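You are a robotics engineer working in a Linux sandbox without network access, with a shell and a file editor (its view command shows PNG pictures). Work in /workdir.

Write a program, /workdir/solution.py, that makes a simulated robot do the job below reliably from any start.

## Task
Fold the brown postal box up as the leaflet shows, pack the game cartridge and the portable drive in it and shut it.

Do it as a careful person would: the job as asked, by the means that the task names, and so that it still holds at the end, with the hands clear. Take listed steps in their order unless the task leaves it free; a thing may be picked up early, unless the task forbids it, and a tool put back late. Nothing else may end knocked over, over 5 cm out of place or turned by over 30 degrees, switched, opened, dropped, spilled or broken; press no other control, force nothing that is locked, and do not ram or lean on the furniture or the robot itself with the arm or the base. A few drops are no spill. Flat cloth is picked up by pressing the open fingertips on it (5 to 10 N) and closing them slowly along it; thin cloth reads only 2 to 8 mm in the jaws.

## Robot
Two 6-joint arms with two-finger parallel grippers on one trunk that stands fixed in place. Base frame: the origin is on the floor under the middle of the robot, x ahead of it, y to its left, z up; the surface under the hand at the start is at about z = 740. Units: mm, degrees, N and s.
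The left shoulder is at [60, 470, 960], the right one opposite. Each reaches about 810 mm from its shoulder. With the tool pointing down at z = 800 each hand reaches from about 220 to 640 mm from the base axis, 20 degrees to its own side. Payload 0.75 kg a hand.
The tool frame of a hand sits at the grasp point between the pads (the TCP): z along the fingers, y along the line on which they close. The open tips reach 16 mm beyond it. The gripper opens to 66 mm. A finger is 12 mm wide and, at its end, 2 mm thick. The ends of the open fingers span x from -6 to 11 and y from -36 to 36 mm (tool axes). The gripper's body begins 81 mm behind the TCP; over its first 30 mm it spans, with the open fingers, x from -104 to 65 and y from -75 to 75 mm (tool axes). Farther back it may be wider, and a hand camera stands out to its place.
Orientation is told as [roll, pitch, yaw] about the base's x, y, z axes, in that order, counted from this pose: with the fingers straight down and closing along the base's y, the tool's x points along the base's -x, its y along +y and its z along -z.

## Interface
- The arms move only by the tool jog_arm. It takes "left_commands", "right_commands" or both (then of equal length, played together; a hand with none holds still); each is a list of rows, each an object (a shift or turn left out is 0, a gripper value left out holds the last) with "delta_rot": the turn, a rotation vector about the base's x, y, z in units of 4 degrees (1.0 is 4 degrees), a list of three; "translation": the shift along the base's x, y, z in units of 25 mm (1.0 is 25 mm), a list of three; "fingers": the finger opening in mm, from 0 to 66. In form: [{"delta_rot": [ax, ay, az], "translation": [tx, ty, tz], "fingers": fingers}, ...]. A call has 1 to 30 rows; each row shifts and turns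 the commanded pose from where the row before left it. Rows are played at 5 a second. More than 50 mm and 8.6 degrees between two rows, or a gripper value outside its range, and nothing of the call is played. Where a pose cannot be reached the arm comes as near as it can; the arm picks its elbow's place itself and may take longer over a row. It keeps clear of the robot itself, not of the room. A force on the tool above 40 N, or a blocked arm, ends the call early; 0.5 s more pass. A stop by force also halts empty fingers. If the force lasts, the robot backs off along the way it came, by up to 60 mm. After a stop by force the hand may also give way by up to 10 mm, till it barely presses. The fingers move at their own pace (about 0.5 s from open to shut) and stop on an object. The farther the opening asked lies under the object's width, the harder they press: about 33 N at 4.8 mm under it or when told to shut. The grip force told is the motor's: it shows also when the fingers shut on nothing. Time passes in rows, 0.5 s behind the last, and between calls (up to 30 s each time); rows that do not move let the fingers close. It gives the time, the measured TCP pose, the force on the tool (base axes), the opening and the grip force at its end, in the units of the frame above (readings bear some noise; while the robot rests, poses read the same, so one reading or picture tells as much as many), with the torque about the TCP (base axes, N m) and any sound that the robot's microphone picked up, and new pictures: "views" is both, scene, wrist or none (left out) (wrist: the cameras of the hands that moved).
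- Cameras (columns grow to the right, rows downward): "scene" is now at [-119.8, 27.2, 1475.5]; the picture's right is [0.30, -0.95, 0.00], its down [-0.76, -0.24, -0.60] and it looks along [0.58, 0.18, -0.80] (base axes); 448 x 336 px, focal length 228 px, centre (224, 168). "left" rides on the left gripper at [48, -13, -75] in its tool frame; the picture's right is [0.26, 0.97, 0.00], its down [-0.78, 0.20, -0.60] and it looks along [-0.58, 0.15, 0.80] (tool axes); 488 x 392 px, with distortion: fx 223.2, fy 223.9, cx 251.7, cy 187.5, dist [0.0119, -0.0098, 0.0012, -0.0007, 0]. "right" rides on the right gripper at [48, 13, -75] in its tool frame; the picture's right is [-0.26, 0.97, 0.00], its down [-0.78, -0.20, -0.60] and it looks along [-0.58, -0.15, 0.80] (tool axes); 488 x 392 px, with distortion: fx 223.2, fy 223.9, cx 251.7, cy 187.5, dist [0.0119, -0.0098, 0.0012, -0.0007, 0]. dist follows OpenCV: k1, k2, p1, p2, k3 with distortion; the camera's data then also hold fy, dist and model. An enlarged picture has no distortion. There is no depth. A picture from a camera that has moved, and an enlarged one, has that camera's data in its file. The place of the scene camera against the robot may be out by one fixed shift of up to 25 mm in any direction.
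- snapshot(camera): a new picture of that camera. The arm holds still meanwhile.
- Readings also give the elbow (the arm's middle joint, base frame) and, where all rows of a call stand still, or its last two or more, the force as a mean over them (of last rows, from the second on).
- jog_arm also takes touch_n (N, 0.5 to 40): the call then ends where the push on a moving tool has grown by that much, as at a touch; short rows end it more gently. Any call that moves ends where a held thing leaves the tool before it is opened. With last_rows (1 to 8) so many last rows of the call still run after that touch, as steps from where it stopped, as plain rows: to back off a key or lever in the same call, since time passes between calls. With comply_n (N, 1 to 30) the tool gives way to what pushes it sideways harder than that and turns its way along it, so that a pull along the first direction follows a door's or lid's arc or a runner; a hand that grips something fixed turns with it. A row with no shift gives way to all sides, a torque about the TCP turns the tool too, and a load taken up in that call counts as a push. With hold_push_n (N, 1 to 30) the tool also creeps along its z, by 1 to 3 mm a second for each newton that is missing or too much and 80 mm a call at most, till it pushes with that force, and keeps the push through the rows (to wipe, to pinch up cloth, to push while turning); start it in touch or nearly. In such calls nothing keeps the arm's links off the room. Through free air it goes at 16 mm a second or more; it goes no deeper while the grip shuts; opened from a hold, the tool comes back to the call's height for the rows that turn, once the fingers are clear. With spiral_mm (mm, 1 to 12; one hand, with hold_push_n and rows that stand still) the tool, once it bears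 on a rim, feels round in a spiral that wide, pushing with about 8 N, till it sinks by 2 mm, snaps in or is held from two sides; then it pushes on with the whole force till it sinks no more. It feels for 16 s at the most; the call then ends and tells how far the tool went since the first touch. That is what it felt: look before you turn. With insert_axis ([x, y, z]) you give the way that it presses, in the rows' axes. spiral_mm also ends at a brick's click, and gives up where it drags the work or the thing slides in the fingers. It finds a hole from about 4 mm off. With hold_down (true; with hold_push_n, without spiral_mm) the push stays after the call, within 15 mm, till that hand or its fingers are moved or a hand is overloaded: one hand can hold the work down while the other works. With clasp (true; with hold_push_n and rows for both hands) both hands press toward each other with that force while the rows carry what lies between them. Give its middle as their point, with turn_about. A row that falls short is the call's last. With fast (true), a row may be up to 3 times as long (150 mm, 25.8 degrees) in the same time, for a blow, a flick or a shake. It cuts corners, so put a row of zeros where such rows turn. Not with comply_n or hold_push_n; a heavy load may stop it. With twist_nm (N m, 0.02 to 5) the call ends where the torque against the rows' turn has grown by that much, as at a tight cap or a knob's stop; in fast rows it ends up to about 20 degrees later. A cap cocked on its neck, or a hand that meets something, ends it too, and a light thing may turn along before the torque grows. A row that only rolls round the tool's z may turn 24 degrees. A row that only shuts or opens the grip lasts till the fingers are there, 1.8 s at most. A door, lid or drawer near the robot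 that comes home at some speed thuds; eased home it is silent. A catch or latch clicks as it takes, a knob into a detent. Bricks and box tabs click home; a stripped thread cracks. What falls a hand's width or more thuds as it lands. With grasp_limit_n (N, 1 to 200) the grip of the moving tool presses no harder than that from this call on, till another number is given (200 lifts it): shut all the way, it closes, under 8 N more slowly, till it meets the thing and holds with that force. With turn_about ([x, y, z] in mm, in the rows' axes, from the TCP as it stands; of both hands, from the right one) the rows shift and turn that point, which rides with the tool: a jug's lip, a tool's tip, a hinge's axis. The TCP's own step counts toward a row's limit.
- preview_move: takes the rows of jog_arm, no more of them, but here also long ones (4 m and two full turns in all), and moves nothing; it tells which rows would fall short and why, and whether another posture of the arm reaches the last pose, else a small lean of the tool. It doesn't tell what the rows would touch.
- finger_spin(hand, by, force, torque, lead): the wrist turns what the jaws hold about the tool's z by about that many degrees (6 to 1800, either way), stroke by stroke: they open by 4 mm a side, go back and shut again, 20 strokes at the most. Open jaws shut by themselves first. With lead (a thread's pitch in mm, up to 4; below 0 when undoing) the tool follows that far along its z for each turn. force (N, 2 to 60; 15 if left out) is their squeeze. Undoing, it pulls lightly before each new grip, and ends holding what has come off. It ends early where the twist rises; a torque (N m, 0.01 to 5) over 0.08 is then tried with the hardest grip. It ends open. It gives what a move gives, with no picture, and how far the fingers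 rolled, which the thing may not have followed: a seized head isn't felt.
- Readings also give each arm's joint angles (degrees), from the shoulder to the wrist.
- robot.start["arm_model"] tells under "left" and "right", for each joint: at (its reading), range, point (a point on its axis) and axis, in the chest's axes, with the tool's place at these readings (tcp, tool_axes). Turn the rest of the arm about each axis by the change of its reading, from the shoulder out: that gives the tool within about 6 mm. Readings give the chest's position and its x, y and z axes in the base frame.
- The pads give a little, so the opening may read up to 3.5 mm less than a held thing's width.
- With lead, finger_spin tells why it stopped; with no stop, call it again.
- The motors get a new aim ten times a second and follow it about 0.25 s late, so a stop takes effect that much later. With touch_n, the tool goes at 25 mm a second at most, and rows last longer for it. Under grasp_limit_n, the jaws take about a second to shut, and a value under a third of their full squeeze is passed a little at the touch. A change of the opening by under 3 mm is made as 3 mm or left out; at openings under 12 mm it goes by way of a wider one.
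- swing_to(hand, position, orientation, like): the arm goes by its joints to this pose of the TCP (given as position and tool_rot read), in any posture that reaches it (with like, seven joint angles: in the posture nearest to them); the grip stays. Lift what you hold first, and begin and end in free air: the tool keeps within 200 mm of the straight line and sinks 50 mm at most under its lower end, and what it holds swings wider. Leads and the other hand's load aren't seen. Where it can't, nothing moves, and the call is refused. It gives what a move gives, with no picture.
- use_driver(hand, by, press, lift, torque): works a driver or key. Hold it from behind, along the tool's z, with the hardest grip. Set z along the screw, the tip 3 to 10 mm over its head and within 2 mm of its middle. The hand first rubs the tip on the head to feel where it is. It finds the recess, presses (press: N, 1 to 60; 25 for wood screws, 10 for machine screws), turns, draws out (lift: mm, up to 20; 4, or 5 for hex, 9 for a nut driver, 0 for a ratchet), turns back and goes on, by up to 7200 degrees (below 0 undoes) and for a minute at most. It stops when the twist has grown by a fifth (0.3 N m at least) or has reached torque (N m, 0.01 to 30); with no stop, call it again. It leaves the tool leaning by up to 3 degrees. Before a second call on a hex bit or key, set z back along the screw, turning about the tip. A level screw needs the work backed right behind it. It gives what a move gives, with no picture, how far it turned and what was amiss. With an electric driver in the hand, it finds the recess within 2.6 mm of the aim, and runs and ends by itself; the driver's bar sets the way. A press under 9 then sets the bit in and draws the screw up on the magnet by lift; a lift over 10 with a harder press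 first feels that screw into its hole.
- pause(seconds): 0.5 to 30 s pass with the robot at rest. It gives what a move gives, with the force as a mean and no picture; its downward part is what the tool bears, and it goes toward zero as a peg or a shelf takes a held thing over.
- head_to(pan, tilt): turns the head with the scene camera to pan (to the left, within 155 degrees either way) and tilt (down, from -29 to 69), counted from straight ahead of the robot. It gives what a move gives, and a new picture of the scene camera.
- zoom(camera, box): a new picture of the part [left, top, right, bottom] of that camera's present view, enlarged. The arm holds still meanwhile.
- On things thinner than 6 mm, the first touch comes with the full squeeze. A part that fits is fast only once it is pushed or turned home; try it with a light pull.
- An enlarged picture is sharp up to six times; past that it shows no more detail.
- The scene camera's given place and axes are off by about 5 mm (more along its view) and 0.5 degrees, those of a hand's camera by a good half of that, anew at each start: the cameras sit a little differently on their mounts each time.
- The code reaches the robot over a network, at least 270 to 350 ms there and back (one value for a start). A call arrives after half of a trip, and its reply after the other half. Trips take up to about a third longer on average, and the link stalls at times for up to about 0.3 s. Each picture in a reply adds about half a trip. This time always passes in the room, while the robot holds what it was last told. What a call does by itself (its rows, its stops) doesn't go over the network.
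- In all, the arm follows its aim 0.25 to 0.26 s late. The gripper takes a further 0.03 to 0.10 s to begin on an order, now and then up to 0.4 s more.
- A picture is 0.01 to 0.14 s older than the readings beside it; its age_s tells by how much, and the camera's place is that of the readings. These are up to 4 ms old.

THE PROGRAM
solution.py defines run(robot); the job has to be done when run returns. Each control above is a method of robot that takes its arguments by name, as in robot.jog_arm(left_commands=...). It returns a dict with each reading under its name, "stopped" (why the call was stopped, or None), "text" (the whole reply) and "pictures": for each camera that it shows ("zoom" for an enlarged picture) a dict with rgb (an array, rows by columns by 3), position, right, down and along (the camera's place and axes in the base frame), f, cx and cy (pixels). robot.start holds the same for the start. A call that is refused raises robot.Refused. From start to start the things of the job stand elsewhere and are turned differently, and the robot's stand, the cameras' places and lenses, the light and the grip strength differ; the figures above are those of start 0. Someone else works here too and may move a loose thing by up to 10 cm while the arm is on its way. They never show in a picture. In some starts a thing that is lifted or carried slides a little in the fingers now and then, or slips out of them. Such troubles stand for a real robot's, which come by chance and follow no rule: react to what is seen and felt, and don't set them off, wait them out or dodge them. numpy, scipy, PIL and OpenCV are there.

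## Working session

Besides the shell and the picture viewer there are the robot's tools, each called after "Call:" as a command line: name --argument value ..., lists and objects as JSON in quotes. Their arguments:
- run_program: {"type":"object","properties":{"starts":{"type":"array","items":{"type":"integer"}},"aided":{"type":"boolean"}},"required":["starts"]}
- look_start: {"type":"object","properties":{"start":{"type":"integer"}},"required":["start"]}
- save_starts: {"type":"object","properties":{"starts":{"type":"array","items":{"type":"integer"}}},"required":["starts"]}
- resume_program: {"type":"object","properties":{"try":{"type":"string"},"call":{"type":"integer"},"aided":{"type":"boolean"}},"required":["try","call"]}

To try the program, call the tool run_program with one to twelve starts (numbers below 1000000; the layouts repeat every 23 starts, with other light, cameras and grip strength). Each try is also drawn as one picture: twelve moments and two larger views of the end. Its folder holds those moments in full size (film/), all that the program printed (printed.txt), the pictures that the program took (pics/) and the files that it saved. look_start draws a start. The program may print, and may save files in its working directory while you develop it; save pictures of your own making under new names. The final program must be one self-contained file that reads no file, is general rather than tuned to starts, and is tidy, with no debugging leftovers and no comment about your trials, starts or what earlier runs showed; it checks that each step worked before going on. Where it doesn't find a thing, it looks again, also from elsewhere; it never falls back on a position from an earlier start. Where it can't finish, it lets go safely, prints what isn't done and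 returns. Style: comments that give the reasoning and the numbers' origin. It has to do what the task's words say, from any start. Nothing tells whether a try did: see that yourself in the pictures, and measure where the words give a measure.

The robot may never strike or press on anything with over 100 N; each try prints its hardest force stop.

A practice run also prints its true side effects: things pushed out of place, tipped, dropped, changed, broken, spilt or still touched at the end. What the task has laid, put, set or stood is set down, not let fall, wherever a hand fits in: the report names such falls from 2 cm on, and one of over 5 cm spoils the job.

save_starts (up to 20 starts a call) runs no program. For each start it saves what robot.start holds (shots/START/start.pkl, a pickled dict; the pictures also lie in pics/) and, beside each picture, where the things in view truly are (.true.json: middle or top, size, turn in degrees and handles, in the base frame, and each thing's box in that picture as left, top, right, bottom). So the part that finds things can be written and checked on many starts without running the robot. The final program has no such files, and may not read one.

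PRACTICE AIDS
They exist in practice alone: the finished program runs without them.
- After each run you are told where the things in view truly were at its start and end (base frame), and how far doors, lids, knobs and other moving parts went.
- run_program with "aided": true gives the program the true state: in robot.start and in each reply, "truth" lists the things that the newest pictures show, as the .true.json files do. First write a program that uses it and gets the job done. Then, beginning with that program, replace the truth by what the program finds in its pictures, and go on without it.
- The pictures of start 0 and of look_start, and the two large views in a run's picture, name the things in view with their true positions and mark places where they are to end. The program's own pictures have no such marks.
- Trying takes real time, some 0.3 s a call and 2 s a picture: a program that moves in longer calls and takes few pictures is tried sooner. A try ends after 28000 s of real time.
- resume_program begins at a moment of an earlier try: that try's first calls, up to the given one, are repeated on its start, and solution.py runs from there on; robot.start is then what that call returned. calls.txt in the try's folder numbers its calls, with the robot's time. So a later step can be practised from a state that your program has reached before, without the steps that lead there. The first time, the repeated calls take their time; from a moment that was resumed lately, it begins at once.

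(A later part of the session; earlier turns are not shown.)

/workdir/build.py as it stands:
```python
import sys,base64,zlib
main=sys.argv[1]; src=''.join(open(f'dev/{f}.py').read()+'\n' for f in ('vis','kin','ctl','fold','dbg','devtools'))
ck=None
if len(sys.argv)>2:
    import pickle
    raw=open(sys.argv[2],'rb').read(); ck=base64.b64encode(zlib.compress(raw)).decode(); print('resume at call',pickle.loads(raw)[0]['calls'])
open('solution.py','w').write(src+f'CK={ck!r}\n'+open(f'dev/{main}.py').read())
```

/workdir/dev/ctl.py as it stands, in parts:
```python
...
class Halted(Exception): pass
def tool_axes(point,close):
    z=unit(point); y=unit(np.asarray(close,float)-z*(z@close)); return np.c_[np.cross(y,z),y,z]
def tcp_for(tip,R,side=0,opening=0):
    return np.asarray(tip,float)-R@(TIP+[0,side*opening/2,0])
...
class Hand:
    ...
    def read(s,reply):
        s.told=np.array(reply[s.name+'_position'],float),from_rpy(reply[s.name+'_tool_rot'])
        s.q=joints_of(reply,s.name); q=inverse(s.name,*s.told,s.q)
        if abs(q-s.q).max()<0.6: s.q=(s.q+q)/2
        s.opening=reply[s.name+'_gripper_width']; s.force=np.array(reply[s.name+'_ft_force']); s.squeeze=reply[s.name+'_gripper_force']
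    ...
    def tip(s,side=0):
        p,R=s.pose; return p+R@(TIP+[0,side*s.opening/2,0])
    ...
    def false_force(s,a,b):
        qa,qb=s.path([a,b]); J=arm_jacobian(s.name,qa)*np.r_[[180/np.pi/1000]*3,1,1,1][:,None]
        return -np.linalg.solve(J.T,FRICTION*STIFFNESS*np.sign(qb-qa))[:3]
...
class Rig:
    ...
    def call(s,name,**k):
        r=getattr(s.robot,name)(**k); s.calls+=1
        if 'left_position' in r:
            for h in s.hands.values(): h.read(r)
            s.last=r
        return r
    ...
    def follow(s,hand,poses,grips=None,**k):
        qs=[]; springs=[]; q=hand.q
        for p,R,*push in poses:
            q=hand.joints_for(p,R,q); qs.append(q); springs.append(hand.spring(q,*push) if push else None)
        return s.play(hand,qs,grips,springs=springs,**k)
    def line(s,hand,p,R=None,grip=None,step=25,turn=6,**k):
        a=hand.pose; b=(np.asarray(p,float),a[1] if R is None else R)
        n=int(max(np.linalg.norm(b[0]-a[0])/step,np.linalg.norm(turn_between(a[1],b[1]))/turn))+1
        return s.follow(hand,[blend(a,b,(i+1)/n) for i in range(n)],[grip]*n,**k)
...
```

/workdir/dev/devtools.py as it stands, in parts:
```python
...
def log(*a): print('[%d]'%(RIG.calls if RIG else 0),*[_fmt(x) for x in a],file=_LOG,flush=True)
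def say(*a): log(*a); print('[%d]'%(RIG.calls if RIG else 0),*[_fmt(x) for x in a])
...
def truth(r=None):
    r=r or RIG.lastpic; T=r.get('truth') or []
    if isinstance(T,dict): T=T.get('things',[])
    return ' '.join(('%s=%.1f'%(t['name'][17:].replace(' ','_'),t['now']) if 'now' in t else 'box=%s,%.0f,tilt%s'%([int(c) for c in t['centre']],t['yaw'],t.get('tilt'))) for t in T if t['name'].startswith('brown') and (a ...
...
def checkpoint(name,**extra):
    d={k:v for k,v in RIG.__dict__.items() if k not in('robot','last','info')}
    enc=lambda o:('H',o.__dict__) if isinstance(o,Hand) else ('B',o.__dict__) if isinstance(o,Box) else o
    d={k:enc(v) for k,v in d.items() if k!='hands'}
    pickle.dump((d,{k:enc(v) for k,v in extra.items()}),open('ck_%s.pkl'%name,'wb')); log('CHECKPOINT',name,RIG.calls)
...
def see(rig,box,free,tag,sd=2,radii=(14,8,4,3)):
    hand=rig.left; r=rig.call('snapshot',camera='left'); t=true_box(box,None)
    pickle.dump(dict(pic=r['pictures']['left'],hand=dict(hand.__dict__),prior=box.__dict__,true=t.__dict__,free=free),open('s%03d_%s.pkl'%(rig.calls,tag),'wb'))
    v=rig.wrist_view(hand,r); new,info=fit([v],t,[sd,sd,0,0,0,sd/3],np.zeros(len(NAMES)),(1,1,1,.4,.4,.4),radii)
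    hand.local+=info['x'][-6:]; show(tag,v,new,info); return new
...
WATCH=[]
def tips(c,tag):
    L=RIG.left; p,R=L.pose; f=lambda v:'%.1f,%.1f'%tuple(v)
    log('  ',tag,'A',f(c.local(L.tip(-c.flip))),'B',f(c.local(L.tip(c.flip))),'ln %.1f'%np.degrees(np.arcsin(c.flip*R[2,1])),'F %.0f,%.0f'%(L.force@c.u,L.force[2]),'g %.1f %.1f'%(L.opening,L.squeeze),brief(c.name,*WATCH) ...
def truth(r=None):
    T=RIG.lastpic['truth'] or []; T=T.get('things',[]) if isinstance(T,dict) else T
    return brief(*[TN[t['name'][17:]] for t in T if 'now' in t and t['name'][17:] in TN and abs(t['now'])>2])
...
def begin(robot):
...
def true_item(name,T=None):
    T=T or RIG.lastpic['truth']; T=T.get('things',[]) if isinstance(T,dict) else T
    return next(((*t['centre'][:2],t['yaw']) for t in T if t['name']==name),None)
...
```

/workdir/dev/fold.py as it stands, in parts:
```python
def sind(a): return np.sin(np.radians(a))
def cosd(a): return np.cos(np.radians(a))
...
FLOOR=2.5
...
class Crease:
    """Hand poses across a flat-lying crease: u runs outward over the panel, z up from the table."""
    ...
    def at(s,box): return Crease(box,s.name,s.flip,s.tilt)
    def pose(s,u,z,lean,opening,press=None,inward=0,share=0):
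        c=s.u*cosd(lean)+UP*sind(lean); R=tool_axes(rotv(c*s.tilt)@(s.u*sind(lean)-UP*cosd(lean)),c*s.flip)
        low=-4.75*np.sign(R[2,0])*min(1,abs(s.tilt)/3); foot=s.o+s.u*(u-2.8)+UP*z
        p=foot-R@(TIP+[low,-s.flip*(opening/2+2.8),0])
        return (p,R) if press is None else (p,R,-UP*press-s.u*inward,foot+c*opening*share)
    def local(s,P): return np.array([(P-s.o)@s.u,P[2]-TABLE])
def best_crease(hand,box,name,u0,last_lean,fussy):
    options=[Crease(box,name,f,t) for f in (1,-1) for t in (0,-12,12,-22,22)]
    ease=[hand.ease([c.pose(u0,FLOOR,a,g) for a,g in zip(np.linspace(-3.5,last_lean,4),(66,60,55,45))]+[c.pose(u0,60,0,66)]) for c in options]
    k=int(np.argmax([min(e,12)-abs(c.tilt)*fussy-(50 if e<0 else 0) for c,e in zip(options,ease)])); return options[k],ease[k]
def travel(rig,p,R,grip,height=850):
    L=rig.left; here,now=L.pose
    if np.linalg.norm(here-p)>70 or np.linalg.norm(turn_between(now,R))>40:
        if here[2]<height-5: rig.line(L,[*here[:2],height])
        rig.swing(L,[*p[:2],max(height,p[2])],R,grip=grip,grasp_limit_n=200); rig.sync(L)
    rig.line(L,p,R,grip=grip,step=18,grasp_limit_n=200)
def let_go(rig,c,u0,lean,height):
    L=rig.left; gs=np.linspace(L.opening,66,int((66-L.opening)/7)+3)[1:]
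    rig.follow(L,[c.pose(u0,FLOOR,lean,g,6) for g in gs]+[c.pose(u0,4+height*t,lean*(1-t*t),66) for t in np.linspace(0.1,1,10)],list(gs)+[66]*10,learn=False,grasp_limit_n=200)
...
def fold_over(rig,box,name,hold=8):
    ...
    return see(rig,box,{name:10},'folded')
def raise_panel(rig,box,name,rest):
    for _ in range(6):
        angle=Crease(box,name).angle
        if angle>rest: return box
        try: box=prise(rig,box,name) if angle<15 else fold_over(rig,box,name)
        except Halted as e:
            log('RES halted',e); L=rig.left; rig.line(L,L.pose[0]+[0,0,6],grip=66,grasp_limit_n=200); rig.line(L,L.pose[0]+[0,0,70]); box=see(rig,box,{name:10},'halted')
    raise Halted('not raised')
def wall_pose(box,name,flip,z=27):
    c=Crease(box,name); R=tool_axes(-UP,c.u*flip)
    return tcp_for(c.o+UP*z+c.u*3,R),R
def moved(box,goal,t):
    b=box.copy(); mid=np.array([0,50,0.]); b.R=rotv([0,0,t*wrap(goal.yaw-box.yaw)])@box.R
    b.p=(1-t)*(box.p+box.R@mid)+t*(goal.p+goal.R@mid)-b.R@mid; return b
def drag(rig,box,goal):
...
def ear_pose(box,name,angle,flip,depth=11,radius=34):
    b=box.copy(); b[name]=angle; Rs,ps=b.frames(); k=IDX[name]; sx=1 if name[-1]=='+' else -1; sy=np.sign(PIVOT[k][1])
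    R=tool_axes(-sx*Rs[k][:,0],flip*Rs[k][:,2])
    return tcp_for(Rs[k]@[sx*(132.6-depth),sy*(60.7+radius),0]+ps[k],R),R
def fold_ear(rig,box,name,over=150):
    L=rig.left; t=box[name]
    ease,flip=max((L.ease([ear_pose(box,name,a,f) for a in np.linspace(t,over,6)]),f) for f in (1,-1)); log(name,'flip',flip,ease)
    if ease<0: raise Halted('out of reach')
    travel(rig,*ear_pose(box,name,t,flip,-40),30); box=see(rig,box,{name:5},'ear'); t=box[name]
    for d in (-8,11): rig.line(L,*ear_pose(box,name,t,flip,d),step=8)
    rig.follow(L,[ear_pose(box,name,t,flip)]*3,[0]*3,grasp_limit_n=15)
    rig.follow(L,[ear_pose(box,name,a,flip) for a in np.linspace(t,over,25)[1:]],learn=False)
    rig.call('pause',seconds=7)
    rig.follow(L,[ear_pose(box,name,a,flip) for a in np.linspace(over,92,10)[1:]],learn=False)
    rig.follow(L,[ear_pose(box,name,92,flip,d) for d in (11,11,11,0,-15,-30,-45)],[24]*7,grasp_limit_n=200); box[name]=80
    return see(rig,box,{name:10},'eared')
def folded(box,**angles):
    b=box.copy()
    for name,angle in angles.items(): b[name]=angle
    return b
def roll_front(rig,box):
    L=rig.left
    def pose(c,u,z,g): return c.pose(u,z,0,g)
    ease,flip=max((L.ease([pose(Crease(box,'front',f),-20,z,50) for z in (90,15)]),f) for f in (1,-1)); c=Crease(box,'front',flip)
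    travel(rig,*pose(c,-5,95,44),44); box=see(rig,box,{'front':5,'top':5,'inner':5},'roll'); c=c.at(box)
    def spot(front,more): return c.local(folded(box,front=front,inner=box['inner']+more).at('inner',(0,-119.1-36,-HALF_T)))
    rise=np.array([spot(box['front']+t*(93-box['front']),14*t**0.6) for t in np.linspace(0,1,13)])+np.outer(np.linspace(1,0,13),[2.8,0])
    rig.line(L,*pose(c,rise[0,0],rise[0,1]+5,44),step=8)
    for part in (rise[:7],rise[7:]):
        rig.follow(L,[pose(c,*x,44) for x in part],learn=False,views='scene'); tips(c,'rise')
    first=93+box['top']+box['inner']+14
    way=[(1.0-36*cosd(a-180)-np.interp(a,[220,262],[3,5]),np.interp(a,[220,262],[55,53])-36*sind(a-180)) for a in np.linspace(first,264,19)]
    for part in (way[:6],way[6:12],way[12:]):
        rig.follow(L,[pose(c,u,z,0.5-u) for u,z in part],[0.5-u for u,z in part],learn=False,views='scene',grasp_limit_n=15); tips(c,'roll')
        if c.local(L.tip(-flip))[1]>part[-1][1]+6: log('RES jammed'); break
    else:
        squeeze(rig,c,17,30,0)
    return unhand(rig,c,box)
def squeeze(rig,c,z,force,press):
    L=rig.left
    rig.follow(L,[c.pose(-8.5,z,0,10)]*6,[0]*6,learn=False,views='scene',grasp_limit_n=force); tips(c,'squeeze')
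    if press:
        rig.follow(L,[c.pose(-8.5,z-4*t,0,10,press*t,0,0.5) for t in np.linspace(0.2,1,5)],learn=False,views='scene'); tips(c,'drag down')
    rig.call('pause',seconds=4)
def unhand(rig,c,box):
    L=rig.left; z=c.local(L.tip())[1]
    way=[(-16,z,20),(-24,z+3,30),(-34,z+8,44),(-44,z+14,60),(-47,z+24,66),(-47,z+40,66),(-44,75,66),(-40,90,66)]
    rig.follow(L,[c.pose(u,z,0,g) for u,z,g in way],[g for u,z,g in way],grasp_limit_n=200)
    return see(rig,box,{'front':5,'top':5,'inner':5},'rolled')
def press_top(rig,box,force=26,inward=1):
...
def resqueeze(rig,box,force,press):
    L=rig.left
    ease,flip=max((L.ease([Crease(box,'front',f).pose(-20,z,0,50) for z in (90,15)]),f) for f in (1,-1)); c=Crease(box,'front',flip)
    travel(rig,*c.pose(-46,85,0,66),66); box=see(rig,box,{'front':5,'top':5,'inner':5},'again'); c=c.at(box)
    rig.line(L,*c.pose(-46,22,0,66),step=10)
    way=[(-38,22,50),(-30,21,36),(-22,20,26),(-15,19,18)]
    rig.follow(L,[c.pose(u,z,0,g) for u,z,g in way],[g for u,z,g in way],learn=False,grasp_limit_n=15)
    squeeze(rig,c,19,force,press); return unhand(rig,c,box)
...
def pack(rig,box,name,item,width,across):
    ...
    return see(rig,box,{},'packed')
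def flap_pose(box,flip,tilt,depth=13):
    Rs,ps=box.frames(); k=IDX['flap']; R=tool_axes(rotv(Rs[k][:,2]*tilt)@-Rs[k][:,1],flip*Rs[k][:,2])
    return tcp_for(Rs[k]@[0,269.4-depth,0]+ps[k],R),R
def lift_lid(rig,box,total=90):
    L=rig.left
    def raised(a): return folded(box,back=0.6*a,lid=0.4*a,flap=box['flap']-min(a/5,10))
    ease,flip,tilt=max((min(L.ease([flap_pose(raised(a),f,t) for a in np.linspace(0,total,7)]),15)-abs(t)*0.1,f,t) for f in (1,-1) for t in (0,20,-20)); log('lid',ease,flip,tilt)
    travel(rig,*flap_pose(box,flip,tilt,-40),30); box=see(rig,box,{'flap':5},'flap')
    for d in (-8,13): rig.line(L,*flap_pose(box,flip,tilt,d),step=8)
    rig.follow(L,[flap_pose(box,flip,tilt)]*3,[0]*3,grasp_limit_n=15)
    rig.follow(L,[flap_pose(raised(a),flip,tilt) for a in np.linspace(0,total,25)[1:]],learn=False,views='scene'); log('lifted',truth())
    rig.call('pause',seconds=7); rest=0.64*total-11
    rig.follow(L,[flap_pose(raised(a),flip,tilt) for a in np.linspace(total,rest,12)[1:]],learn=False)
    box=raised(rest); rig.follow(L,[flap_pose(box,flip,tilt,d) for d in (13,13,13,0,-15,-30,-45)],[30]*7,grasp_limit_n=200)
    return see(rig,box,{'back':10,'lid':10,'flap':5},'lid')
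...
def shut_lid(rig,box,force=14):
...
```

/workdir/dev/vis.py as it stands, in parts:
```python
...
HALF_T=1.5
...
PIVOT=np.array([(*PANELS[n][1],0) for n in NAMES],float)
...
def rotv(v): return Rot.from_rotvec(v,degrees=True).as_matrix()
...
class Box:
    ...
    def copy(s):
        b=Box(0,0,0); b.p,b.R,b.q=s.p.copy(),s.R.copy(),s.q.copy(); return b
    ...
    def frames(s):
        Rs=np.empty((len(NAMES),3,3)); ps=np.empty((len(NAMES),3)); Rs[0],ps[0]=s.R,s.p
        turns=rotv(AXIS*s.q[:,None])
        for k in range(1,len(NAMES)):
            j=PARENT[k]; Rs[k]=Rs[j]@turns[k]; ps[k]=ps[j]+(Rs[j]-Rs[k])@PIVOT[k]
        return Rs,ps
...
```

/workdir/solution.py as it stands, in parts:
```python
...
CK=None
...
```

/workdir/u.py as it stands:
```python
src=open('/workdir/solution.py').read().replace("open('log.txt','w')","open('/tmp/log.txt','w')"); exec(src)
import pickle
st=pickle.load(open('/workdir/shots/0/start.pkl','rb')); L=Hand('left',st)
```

```bash
cd /workdir; cp dev/fold.py dev/fold_050.py; python3 - <<'E'
import re
s=open('dev/fold.py').read()
def repl(name,new):
    global s
    m=re.search(r'^def %s\(.*?(?=^def |^class |\Z)'%name,s,re.S|re.M); s=s[:m.start()]+new.lstrip('\n')+s[m.end():]
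s=s.replace("SQ=[11]\n","")
s=s.replace("    def local(s,P):","""    def outer(s,u,z,lean,opening,inward=0,press=0):
        p,R=s.pose(u+2.8-(opening+2.8)*cosd(lean),z-(opening+2.8)*sind(lean),lean,opening)
        return p,R,-s.u*inward-UP*press,s.o+s.u*u+UP*z
    def local(s,P):""")
repl('prise','''
def prise(rig,box,name,attempt=0):
    L=rig.left; c=Crease(box,name); length=c.length; u0=-6; level=-np.degrees(3.4/(length-u0)); N=19; S=(14,17,12)[attempt%3]
    flat=c.edge[1]<3.5
    c,ease=best_crease(L,box,name,u0,45,1.0 if flat else 0.25); last=45
    if flat and c.tilt:
        c2,ease2=best_crease(L,box,name,u0,30,1.0)
        if abs(c2.tilt)<abs(c.tilt): c,ease,last=c2,ease2,30
    if ease<0: raise Halted('out of reach')
    high=75 if name=='front' else 30+c.edge[1]; g=66 if name=='front' else min(66,length-u0+6)
    travel(rig,*c.pose(u0,high,level,g),g); box=see(rig,box,{name:5},'above'); c=c.at(box)
    if name=='front': u0=max(c.local(box.at('inner',(0,-163.4,-HALF_T)))[0]-3,c.edge[0]+1)+2-66
    for z in (17,9): rig.line(L,*c.pose(u0,z,level,g),step=5)
    rig.follow(L,[c.pose(u0,z,level,g,f,0,0.5) for z,f in ((5,0),(FLOOR,0),(FLOOR,3),(FLOOR,N/2),(FLOOR,N-2))],learn=False); tips(c,'down')
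    u0=c.local(L.tip(-c.flip))[0]; span=c.edge[0]-u0
    rig.follow(L,[c.pose(u0,FLOOR,level,span,N-2,1,0.5)]*4,[0]*4,learn=False,grasp_limit_n=6.5); tips(c,'close')
    u0=min(c.local(L.tip(-c.flip))[0],-3); g=L.opening
    leans=np.r_[level,level,level+(30-level)*np.linspace(0,1,7)[1:]**1.3,np.arange(37.5,last+1,7.5)]; shares=np.r_[0.5,0.25,0*leans[2:]]
    ff=L.false_force(c.pose(u0,FLOOR,14,g),c.pose(u0,FLOOR,15,g))[2]
    rig.follow(L,[c.pose(u0,FLOOR,a,g-3*max(a,0)/30,N-0.15*ff,1.5,share) for a,share in zip(leans,shares)],[0]*len(leans),learn=False,grasp_limit_n=S); tips(c,'lift')
    held=L.squeeze>3 and L.opening>length-14; out='%.1f>%.1f/%.1f'%(g,L.opening,L.squeeze)
    if held: rig.call('pause',seconds=3)
    let_go(rig,c,u0,last,high+10); box[name]=(0.64*last-7 if held else 3)
    box=see(rig,box,{name:10},'prised'); log('RES',name,'S',S,'tilt',c.tilt,'HELD' if held else 'LOST',last,out,'rest %.1f'%c.at(box).angle)
    return box
''')
repl('raise_panel','''
def raise_panel(rig,box,name,rest):
    for attempt in range(7):
        angle=Crease(box,name).angle
        if angle>rest: return box
        try: box=prise(rig,box,name,attempt) if angle<15 else fold_over(rig,box,name)
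        except Halted as e: box=recover(rig,box,e)
    raise Halted('not raised')
def recover(rig,box,e):
    log('RES halted',e); L=rig.left; rig.line(L,L.pose[0]+[0,0,6],grip=66,grasp_limit_n=200); rig.line(L,L.pose[0]+[0,0,70]); return see(rig,box,{},'halted')
def turned(box,point,turn):
    b=box.copy(); P=box.at('base',point); T=rotv(box.R@turn); b.R=T@box.R; b.p=P+T@(box.p-P); return b
''')
repl('fold_ear','''
def fold_ear(rig,box,name,over):
    L=rig.left; t=box[name]; sy=np.sign(PIVOT[IDX[name]][1])
    ease,flip=max((L.ease([ear_pose(box,name,a,f) for a in np.linspace(t,over,6)]),f) for f in (1,-1))
    if ease<0: raise Halted('out of reach')
    travel(rig,*ear_pose(box,name,t,flip,-40),30); box=see(rig,box,{name:5},'ear'); t=box[name]
    for d in (-8,11): rig.line(L,*ear_pose(box,name,t,flip,d),step=8)
    rig.follow(L,[ear_pose(box,name,t,flip)]*3,[0]*3,grasp_limit_n=20)
    pitched=turned(box,(0,sy*60.7,0),[4*sy,0,0]); pitched.p[2]-=1
    rig.follow(L,[ear_pose(pitched,name,a,flip) for a in np.r_[t,np.linspace(t,over,25)]],learn=False)
    rig.call('pause',seconds=7)
    rig.follow(L,[ear_pose(pitched if a>110 else box,name,a,flip) for a in np.linspace(over,92,10)[1:]],learn=False)
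    rig.follow(L,[ear_pose(box,name,92,flip,d) for d in (11,11,11,0,-15,-30,-45)],[24]*7,grasp_limit_n=200); box[name]=85
    return see(rig,box,{name:10},'eared')
''')
repl('roll_front','''
def scoop(c,angle,opening,inward=0):
    off=HALF_T+10*sind(max(60-angle,0))
    return c.outer(45*cosd(angle)+off*sind(angle),max(HALF_T+45*sind(angle)-off*cosd(angle),4),np.interp(angle,[60,92],[-30,-22]),opening,inward)
def shifted(pose,by): return (pose[0]+by,*pose[1:])
def roll_front(rig,box):
    L=rig.left; free={'front':5}
    ease,flip=max((L.ease([scoop(Crease(box,'front',f),a,66) for a in (20,92)]+[Crease(box,'front',f).pose(-8,17,0,10)]),f) for f in (1,-1)); c=Crease(box,'front',flip)
    travel(rig,*shifted(scoop(c,box['front'],66),UP*55+c.u*6)[:2],66); box=see(rig,box,free,'roll')
    for _ in range(3):
        c=c.at(box); start=scoop(c,box['front'],66); was=box.p.copy()
        rig.line(L,*shifted(start,c.u*6)[:2],step=10)
        rig.follow(L,[shifted(start,-c.u*d+UP*max(d-12,0)*0.5) for d in np.linspace(2,32,9)],learn=False,views='scene'); tips(c,'push')
        rig.follow(L,[shifted(start,-c.u*d+UP*z) for d,z in ((20,8),(8,6),(-3,10),(-6,25),(-6,40),(-6,55))]); box=see(rig,box,free,'pushed')
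        if np.linalg.norm(box.p-was)<22: break
    c=c.at(box); rig.line(L,*shifted(scoop(c,box['front'],66),c.u*6)[:2],step=10)
    angles=np.linspace(box['front'],92,13)
    rig.follow(L,[scoop(c,a,66,a/30) for a in angles]+[scoop(c,92,g,3) for g in (58,50,44)],[66]*13+[58,50,44],learn=False,views='scene'); tips(c,'rise')
    way=[]
    for a in np.linspace(165,264,22):
        u=1.0-36*cosd(a-180)-np.interp(a,[220,262],[3,5]); z=np.interp(a,[220,262],[55,53])-36*sind(a-180); low=min(z,44)
        way.append((0.5,low,-np.degrees(np.arctan2(z-low,0.5-u)),np.hypot(z-low,0.5-u),3))
    for part in (way[:8],way[8:15],way[15:]):
        rig.follow(L,[c.outer(*x) for x in part],[x[3] for x in part],learn=False,views='scene',grasp_limit_n=15); tips(c,'roll')
        if c.local(L.tip(flip))[1]>part[-1][1]+6: log('RES jammed'); break
    else:
        squeeze(rig,c,17,200,0); squeeze(rig,c,17,12,30); squeeze(rig,c,12,200,0)
    return unhand(rig,c,box)
''')
repl('flap_pose','''
def front_grip(box,flip,z=18):
    R=tool_axes(-box.R[:,2],flip*box.R[:,1]); return tcp_for(box.at('base',(0,-60.5,z)),R),R
def raise_back(rig,box,over=85):
    L=rig.left
    def tipped(a): b=turned(box,(0,64,0),[-a,0,0]); b.p[2]+=min(a/5,1.5); return b
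    ease,flip=max((L.ease([front_grip(tipped(a),f) for a in np.linspace(0,over,8)]),f) for f in (1,-1)); log('back',ease,flip)
    if ease<0: raise Halted('out of reach')
    travel(rig,*front_grip(box,flip,90),40); box=see(rig,box,{},'back')
    for z in (58,18): rig.line(L,*front_grip(box,flip,z),step=9)
    rig.follow(L,[front_grip(box,flip)]*4,[0]*4,grasp_limit_n=200); log('  held',L.opening)
    rig.follow(L,[front_grip(tipped(a),flip) for a in np.linspace(0,over,25)[1:]],learn=False,views='scene'); log('  tipped',L.opening,L.force,truth())
    rig.call('pause',seconds=7)
    rig.follow(L,[front_grip(tipped(a),flip) for a in np.r_[np.linspace(over,4,20)[1:],2,0]],learn=False)
    rig.follow(L,[front_grip(box,flip,z) for z in (18,18,18,30,50,70,90)],[40]*7,grasp_limit_n=200); box['back']=45
    return see(rig,box,{'back':10},'backed')
def lid_grip(box,flip,depth=16,ahead=17):
    Rs,ps=box.frames(); k=IDX['lid']; R=tool_axes(-Rs[k][:,1],flip*Rs[k][:,2])
    return tcp_for(Rs[k]@[0,230.2-depth,ahead]+ps[k],R),R
''')
repl('lift_lid','''
def crease_lid(rig,box,over=55):
    L=rig.left
    def way(box): return [folded(box,back=a) for a in np.linspace(box['back'],91,9)]+[folded(box,back=91,lid=a) for a in np.linspace(box['lid'],over,11)[1:]]
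    ease,flip=max((L.ease([lid_grip(b,f) for b in way(box)[::2]]),f) for f in (1,-1)); log('lid',ease,flip)
    if ease<0: raise Halted('out of reach')
    travel(rig,*lid_grip(box,flip,-35),66,930); box=see(rig,box,{'back':5},'lid'); boxes=way(box)
    for d in (-8,16): rig.line(L,*lid_grip(box,flip,d),step=8)
    rig.follow(L,[lid_grip(box,flip)]*4,[0]*4,grasp_limit_n=10); log('  held',L.opening)
    def pushed(b,f): p,R=lid_grip(b,flip); return p,R,R[:,2]*f,p
    rig.follow(L,[pushed(b,np.interp(b['back'],[60,91],[0,5])) for b in boxes[:9]],learn=False,views='scene'); log('  up',L.opening,L.force,truth())
    rig.follow(L,[pushed(b,np.interp(b['lid'],[20,45],[7,1])) for b in boxes[9:]],learn=False,views='scene'); log('  over',L.opening,L.force,truth())
    rig.call('pause',seconds=6); rest=folded(box,back=55,lid=0.64*over-6)
    rig.follow(L,[lid_grip(folded(box,back=91+t*(55-91),lid=over+t*(rest['lid']-over)),flip) for t in np.linspace(0,1,13)[1:]],learn=False)
    rig.follow(L,[lid_grip(rest,flip,d) for d in (16,16,16,5,-10,-25,-40)],[66]*7,grasp_limit_n=200)
    return see(rig,rest,{'back':10,'lid':10},'creased')
''')
open('dev/fold.py','w').write(s)
E
cat > dev/p1.py <<'E'
LIMIT=2300
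def run(robot):
    items={n:true_item(n,robot.start['truth']) for n in ('game cartridge','portable drive')} if not CK else None
    rig,ex=begin(robot); box=ex['box']; L=rig.left
    latched=lambda b:b['top']>75 and b['front']+b['top']+b['inner']>260
    try:
        names=sorted(('side-','side+'),key=lambda n:-(lambda c,e:min(e,12)-abs(c.tilt)*0.6+2*(n=='side-'))(*best_crease(L,box,n,-6,45,0.6)))
        box=raise_panel(rig,box,names[0],79); box=drag(rig,box,Box(385,335,-72))
        box=raise_panel(rig,box,names[1],79); goal=Box(412,305,-42); box=drag(rig,box,goal)
        checkpoint('sides',box=box)
        for name in ('front ear-','back ear-','back ear+','front ear+'): box=fold_ear(rig,box,name,150 if name[0]=='f' else 160)
        box=drag(rig,box,goal); checkpoint('ears',box=box); WATCH[:]=['inner']
        box=raise_panel(rig,box,'top',82); checkpoint('vee',box=box); WATCH[:]=['top','inner','front ear-','front ear+','side-']
        box=raise_panel(rig,box,'front',14.9); box=drag(rig,box,Box(410,335,0)); checkpoint('front',box=box,items=items)
        for step in (roll_front,press_top,lambda r,b:resqueeze(r,b,18,26),lambda r,b:press_top(r,b,30,3)):
            try: box=step(rig,box)
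            except Halted as e: box=recover(rig,box,e)
            log('RES front',box['front'],box['top'],box['inner'])
            if latched(box): break
        checkpoint('rolled',box=box,items=items); WATCH[:]=[]
        box=drag(rig,box,Box(392,295,-47))
        for name,rest in (('wing-',74),('wing+',74),('flap',94)): box=raise_panel(rig,box,name,rest)
        box=drag(rig,box,Box(400,265,-10)); checkpoint('flaps',box=box,items=items)
        box=raise_back(rig,box); checkpoint('back',box=box,items=items)
        for (name,item),across in zip(sorted(items.items(),key=lambda x:np.hypot(x[1][0]-60,x[1][1]-470)),(-33,33)):
            box=pack(rig,box,name,item,54 if name[0]=='g' else 50,across)
        checkpoint('packed',box=box)
        box=crease_lid(rig,box); checkpoint('lifted',box=box)
        box=shut_lid(rig,box); checkpoint('shut',box=box)
    except Halted as e: say('HALT',e)
E
python3 build.py p1; python3 -c "exec(open('u.py').read())"
```

```text
(no output)
```

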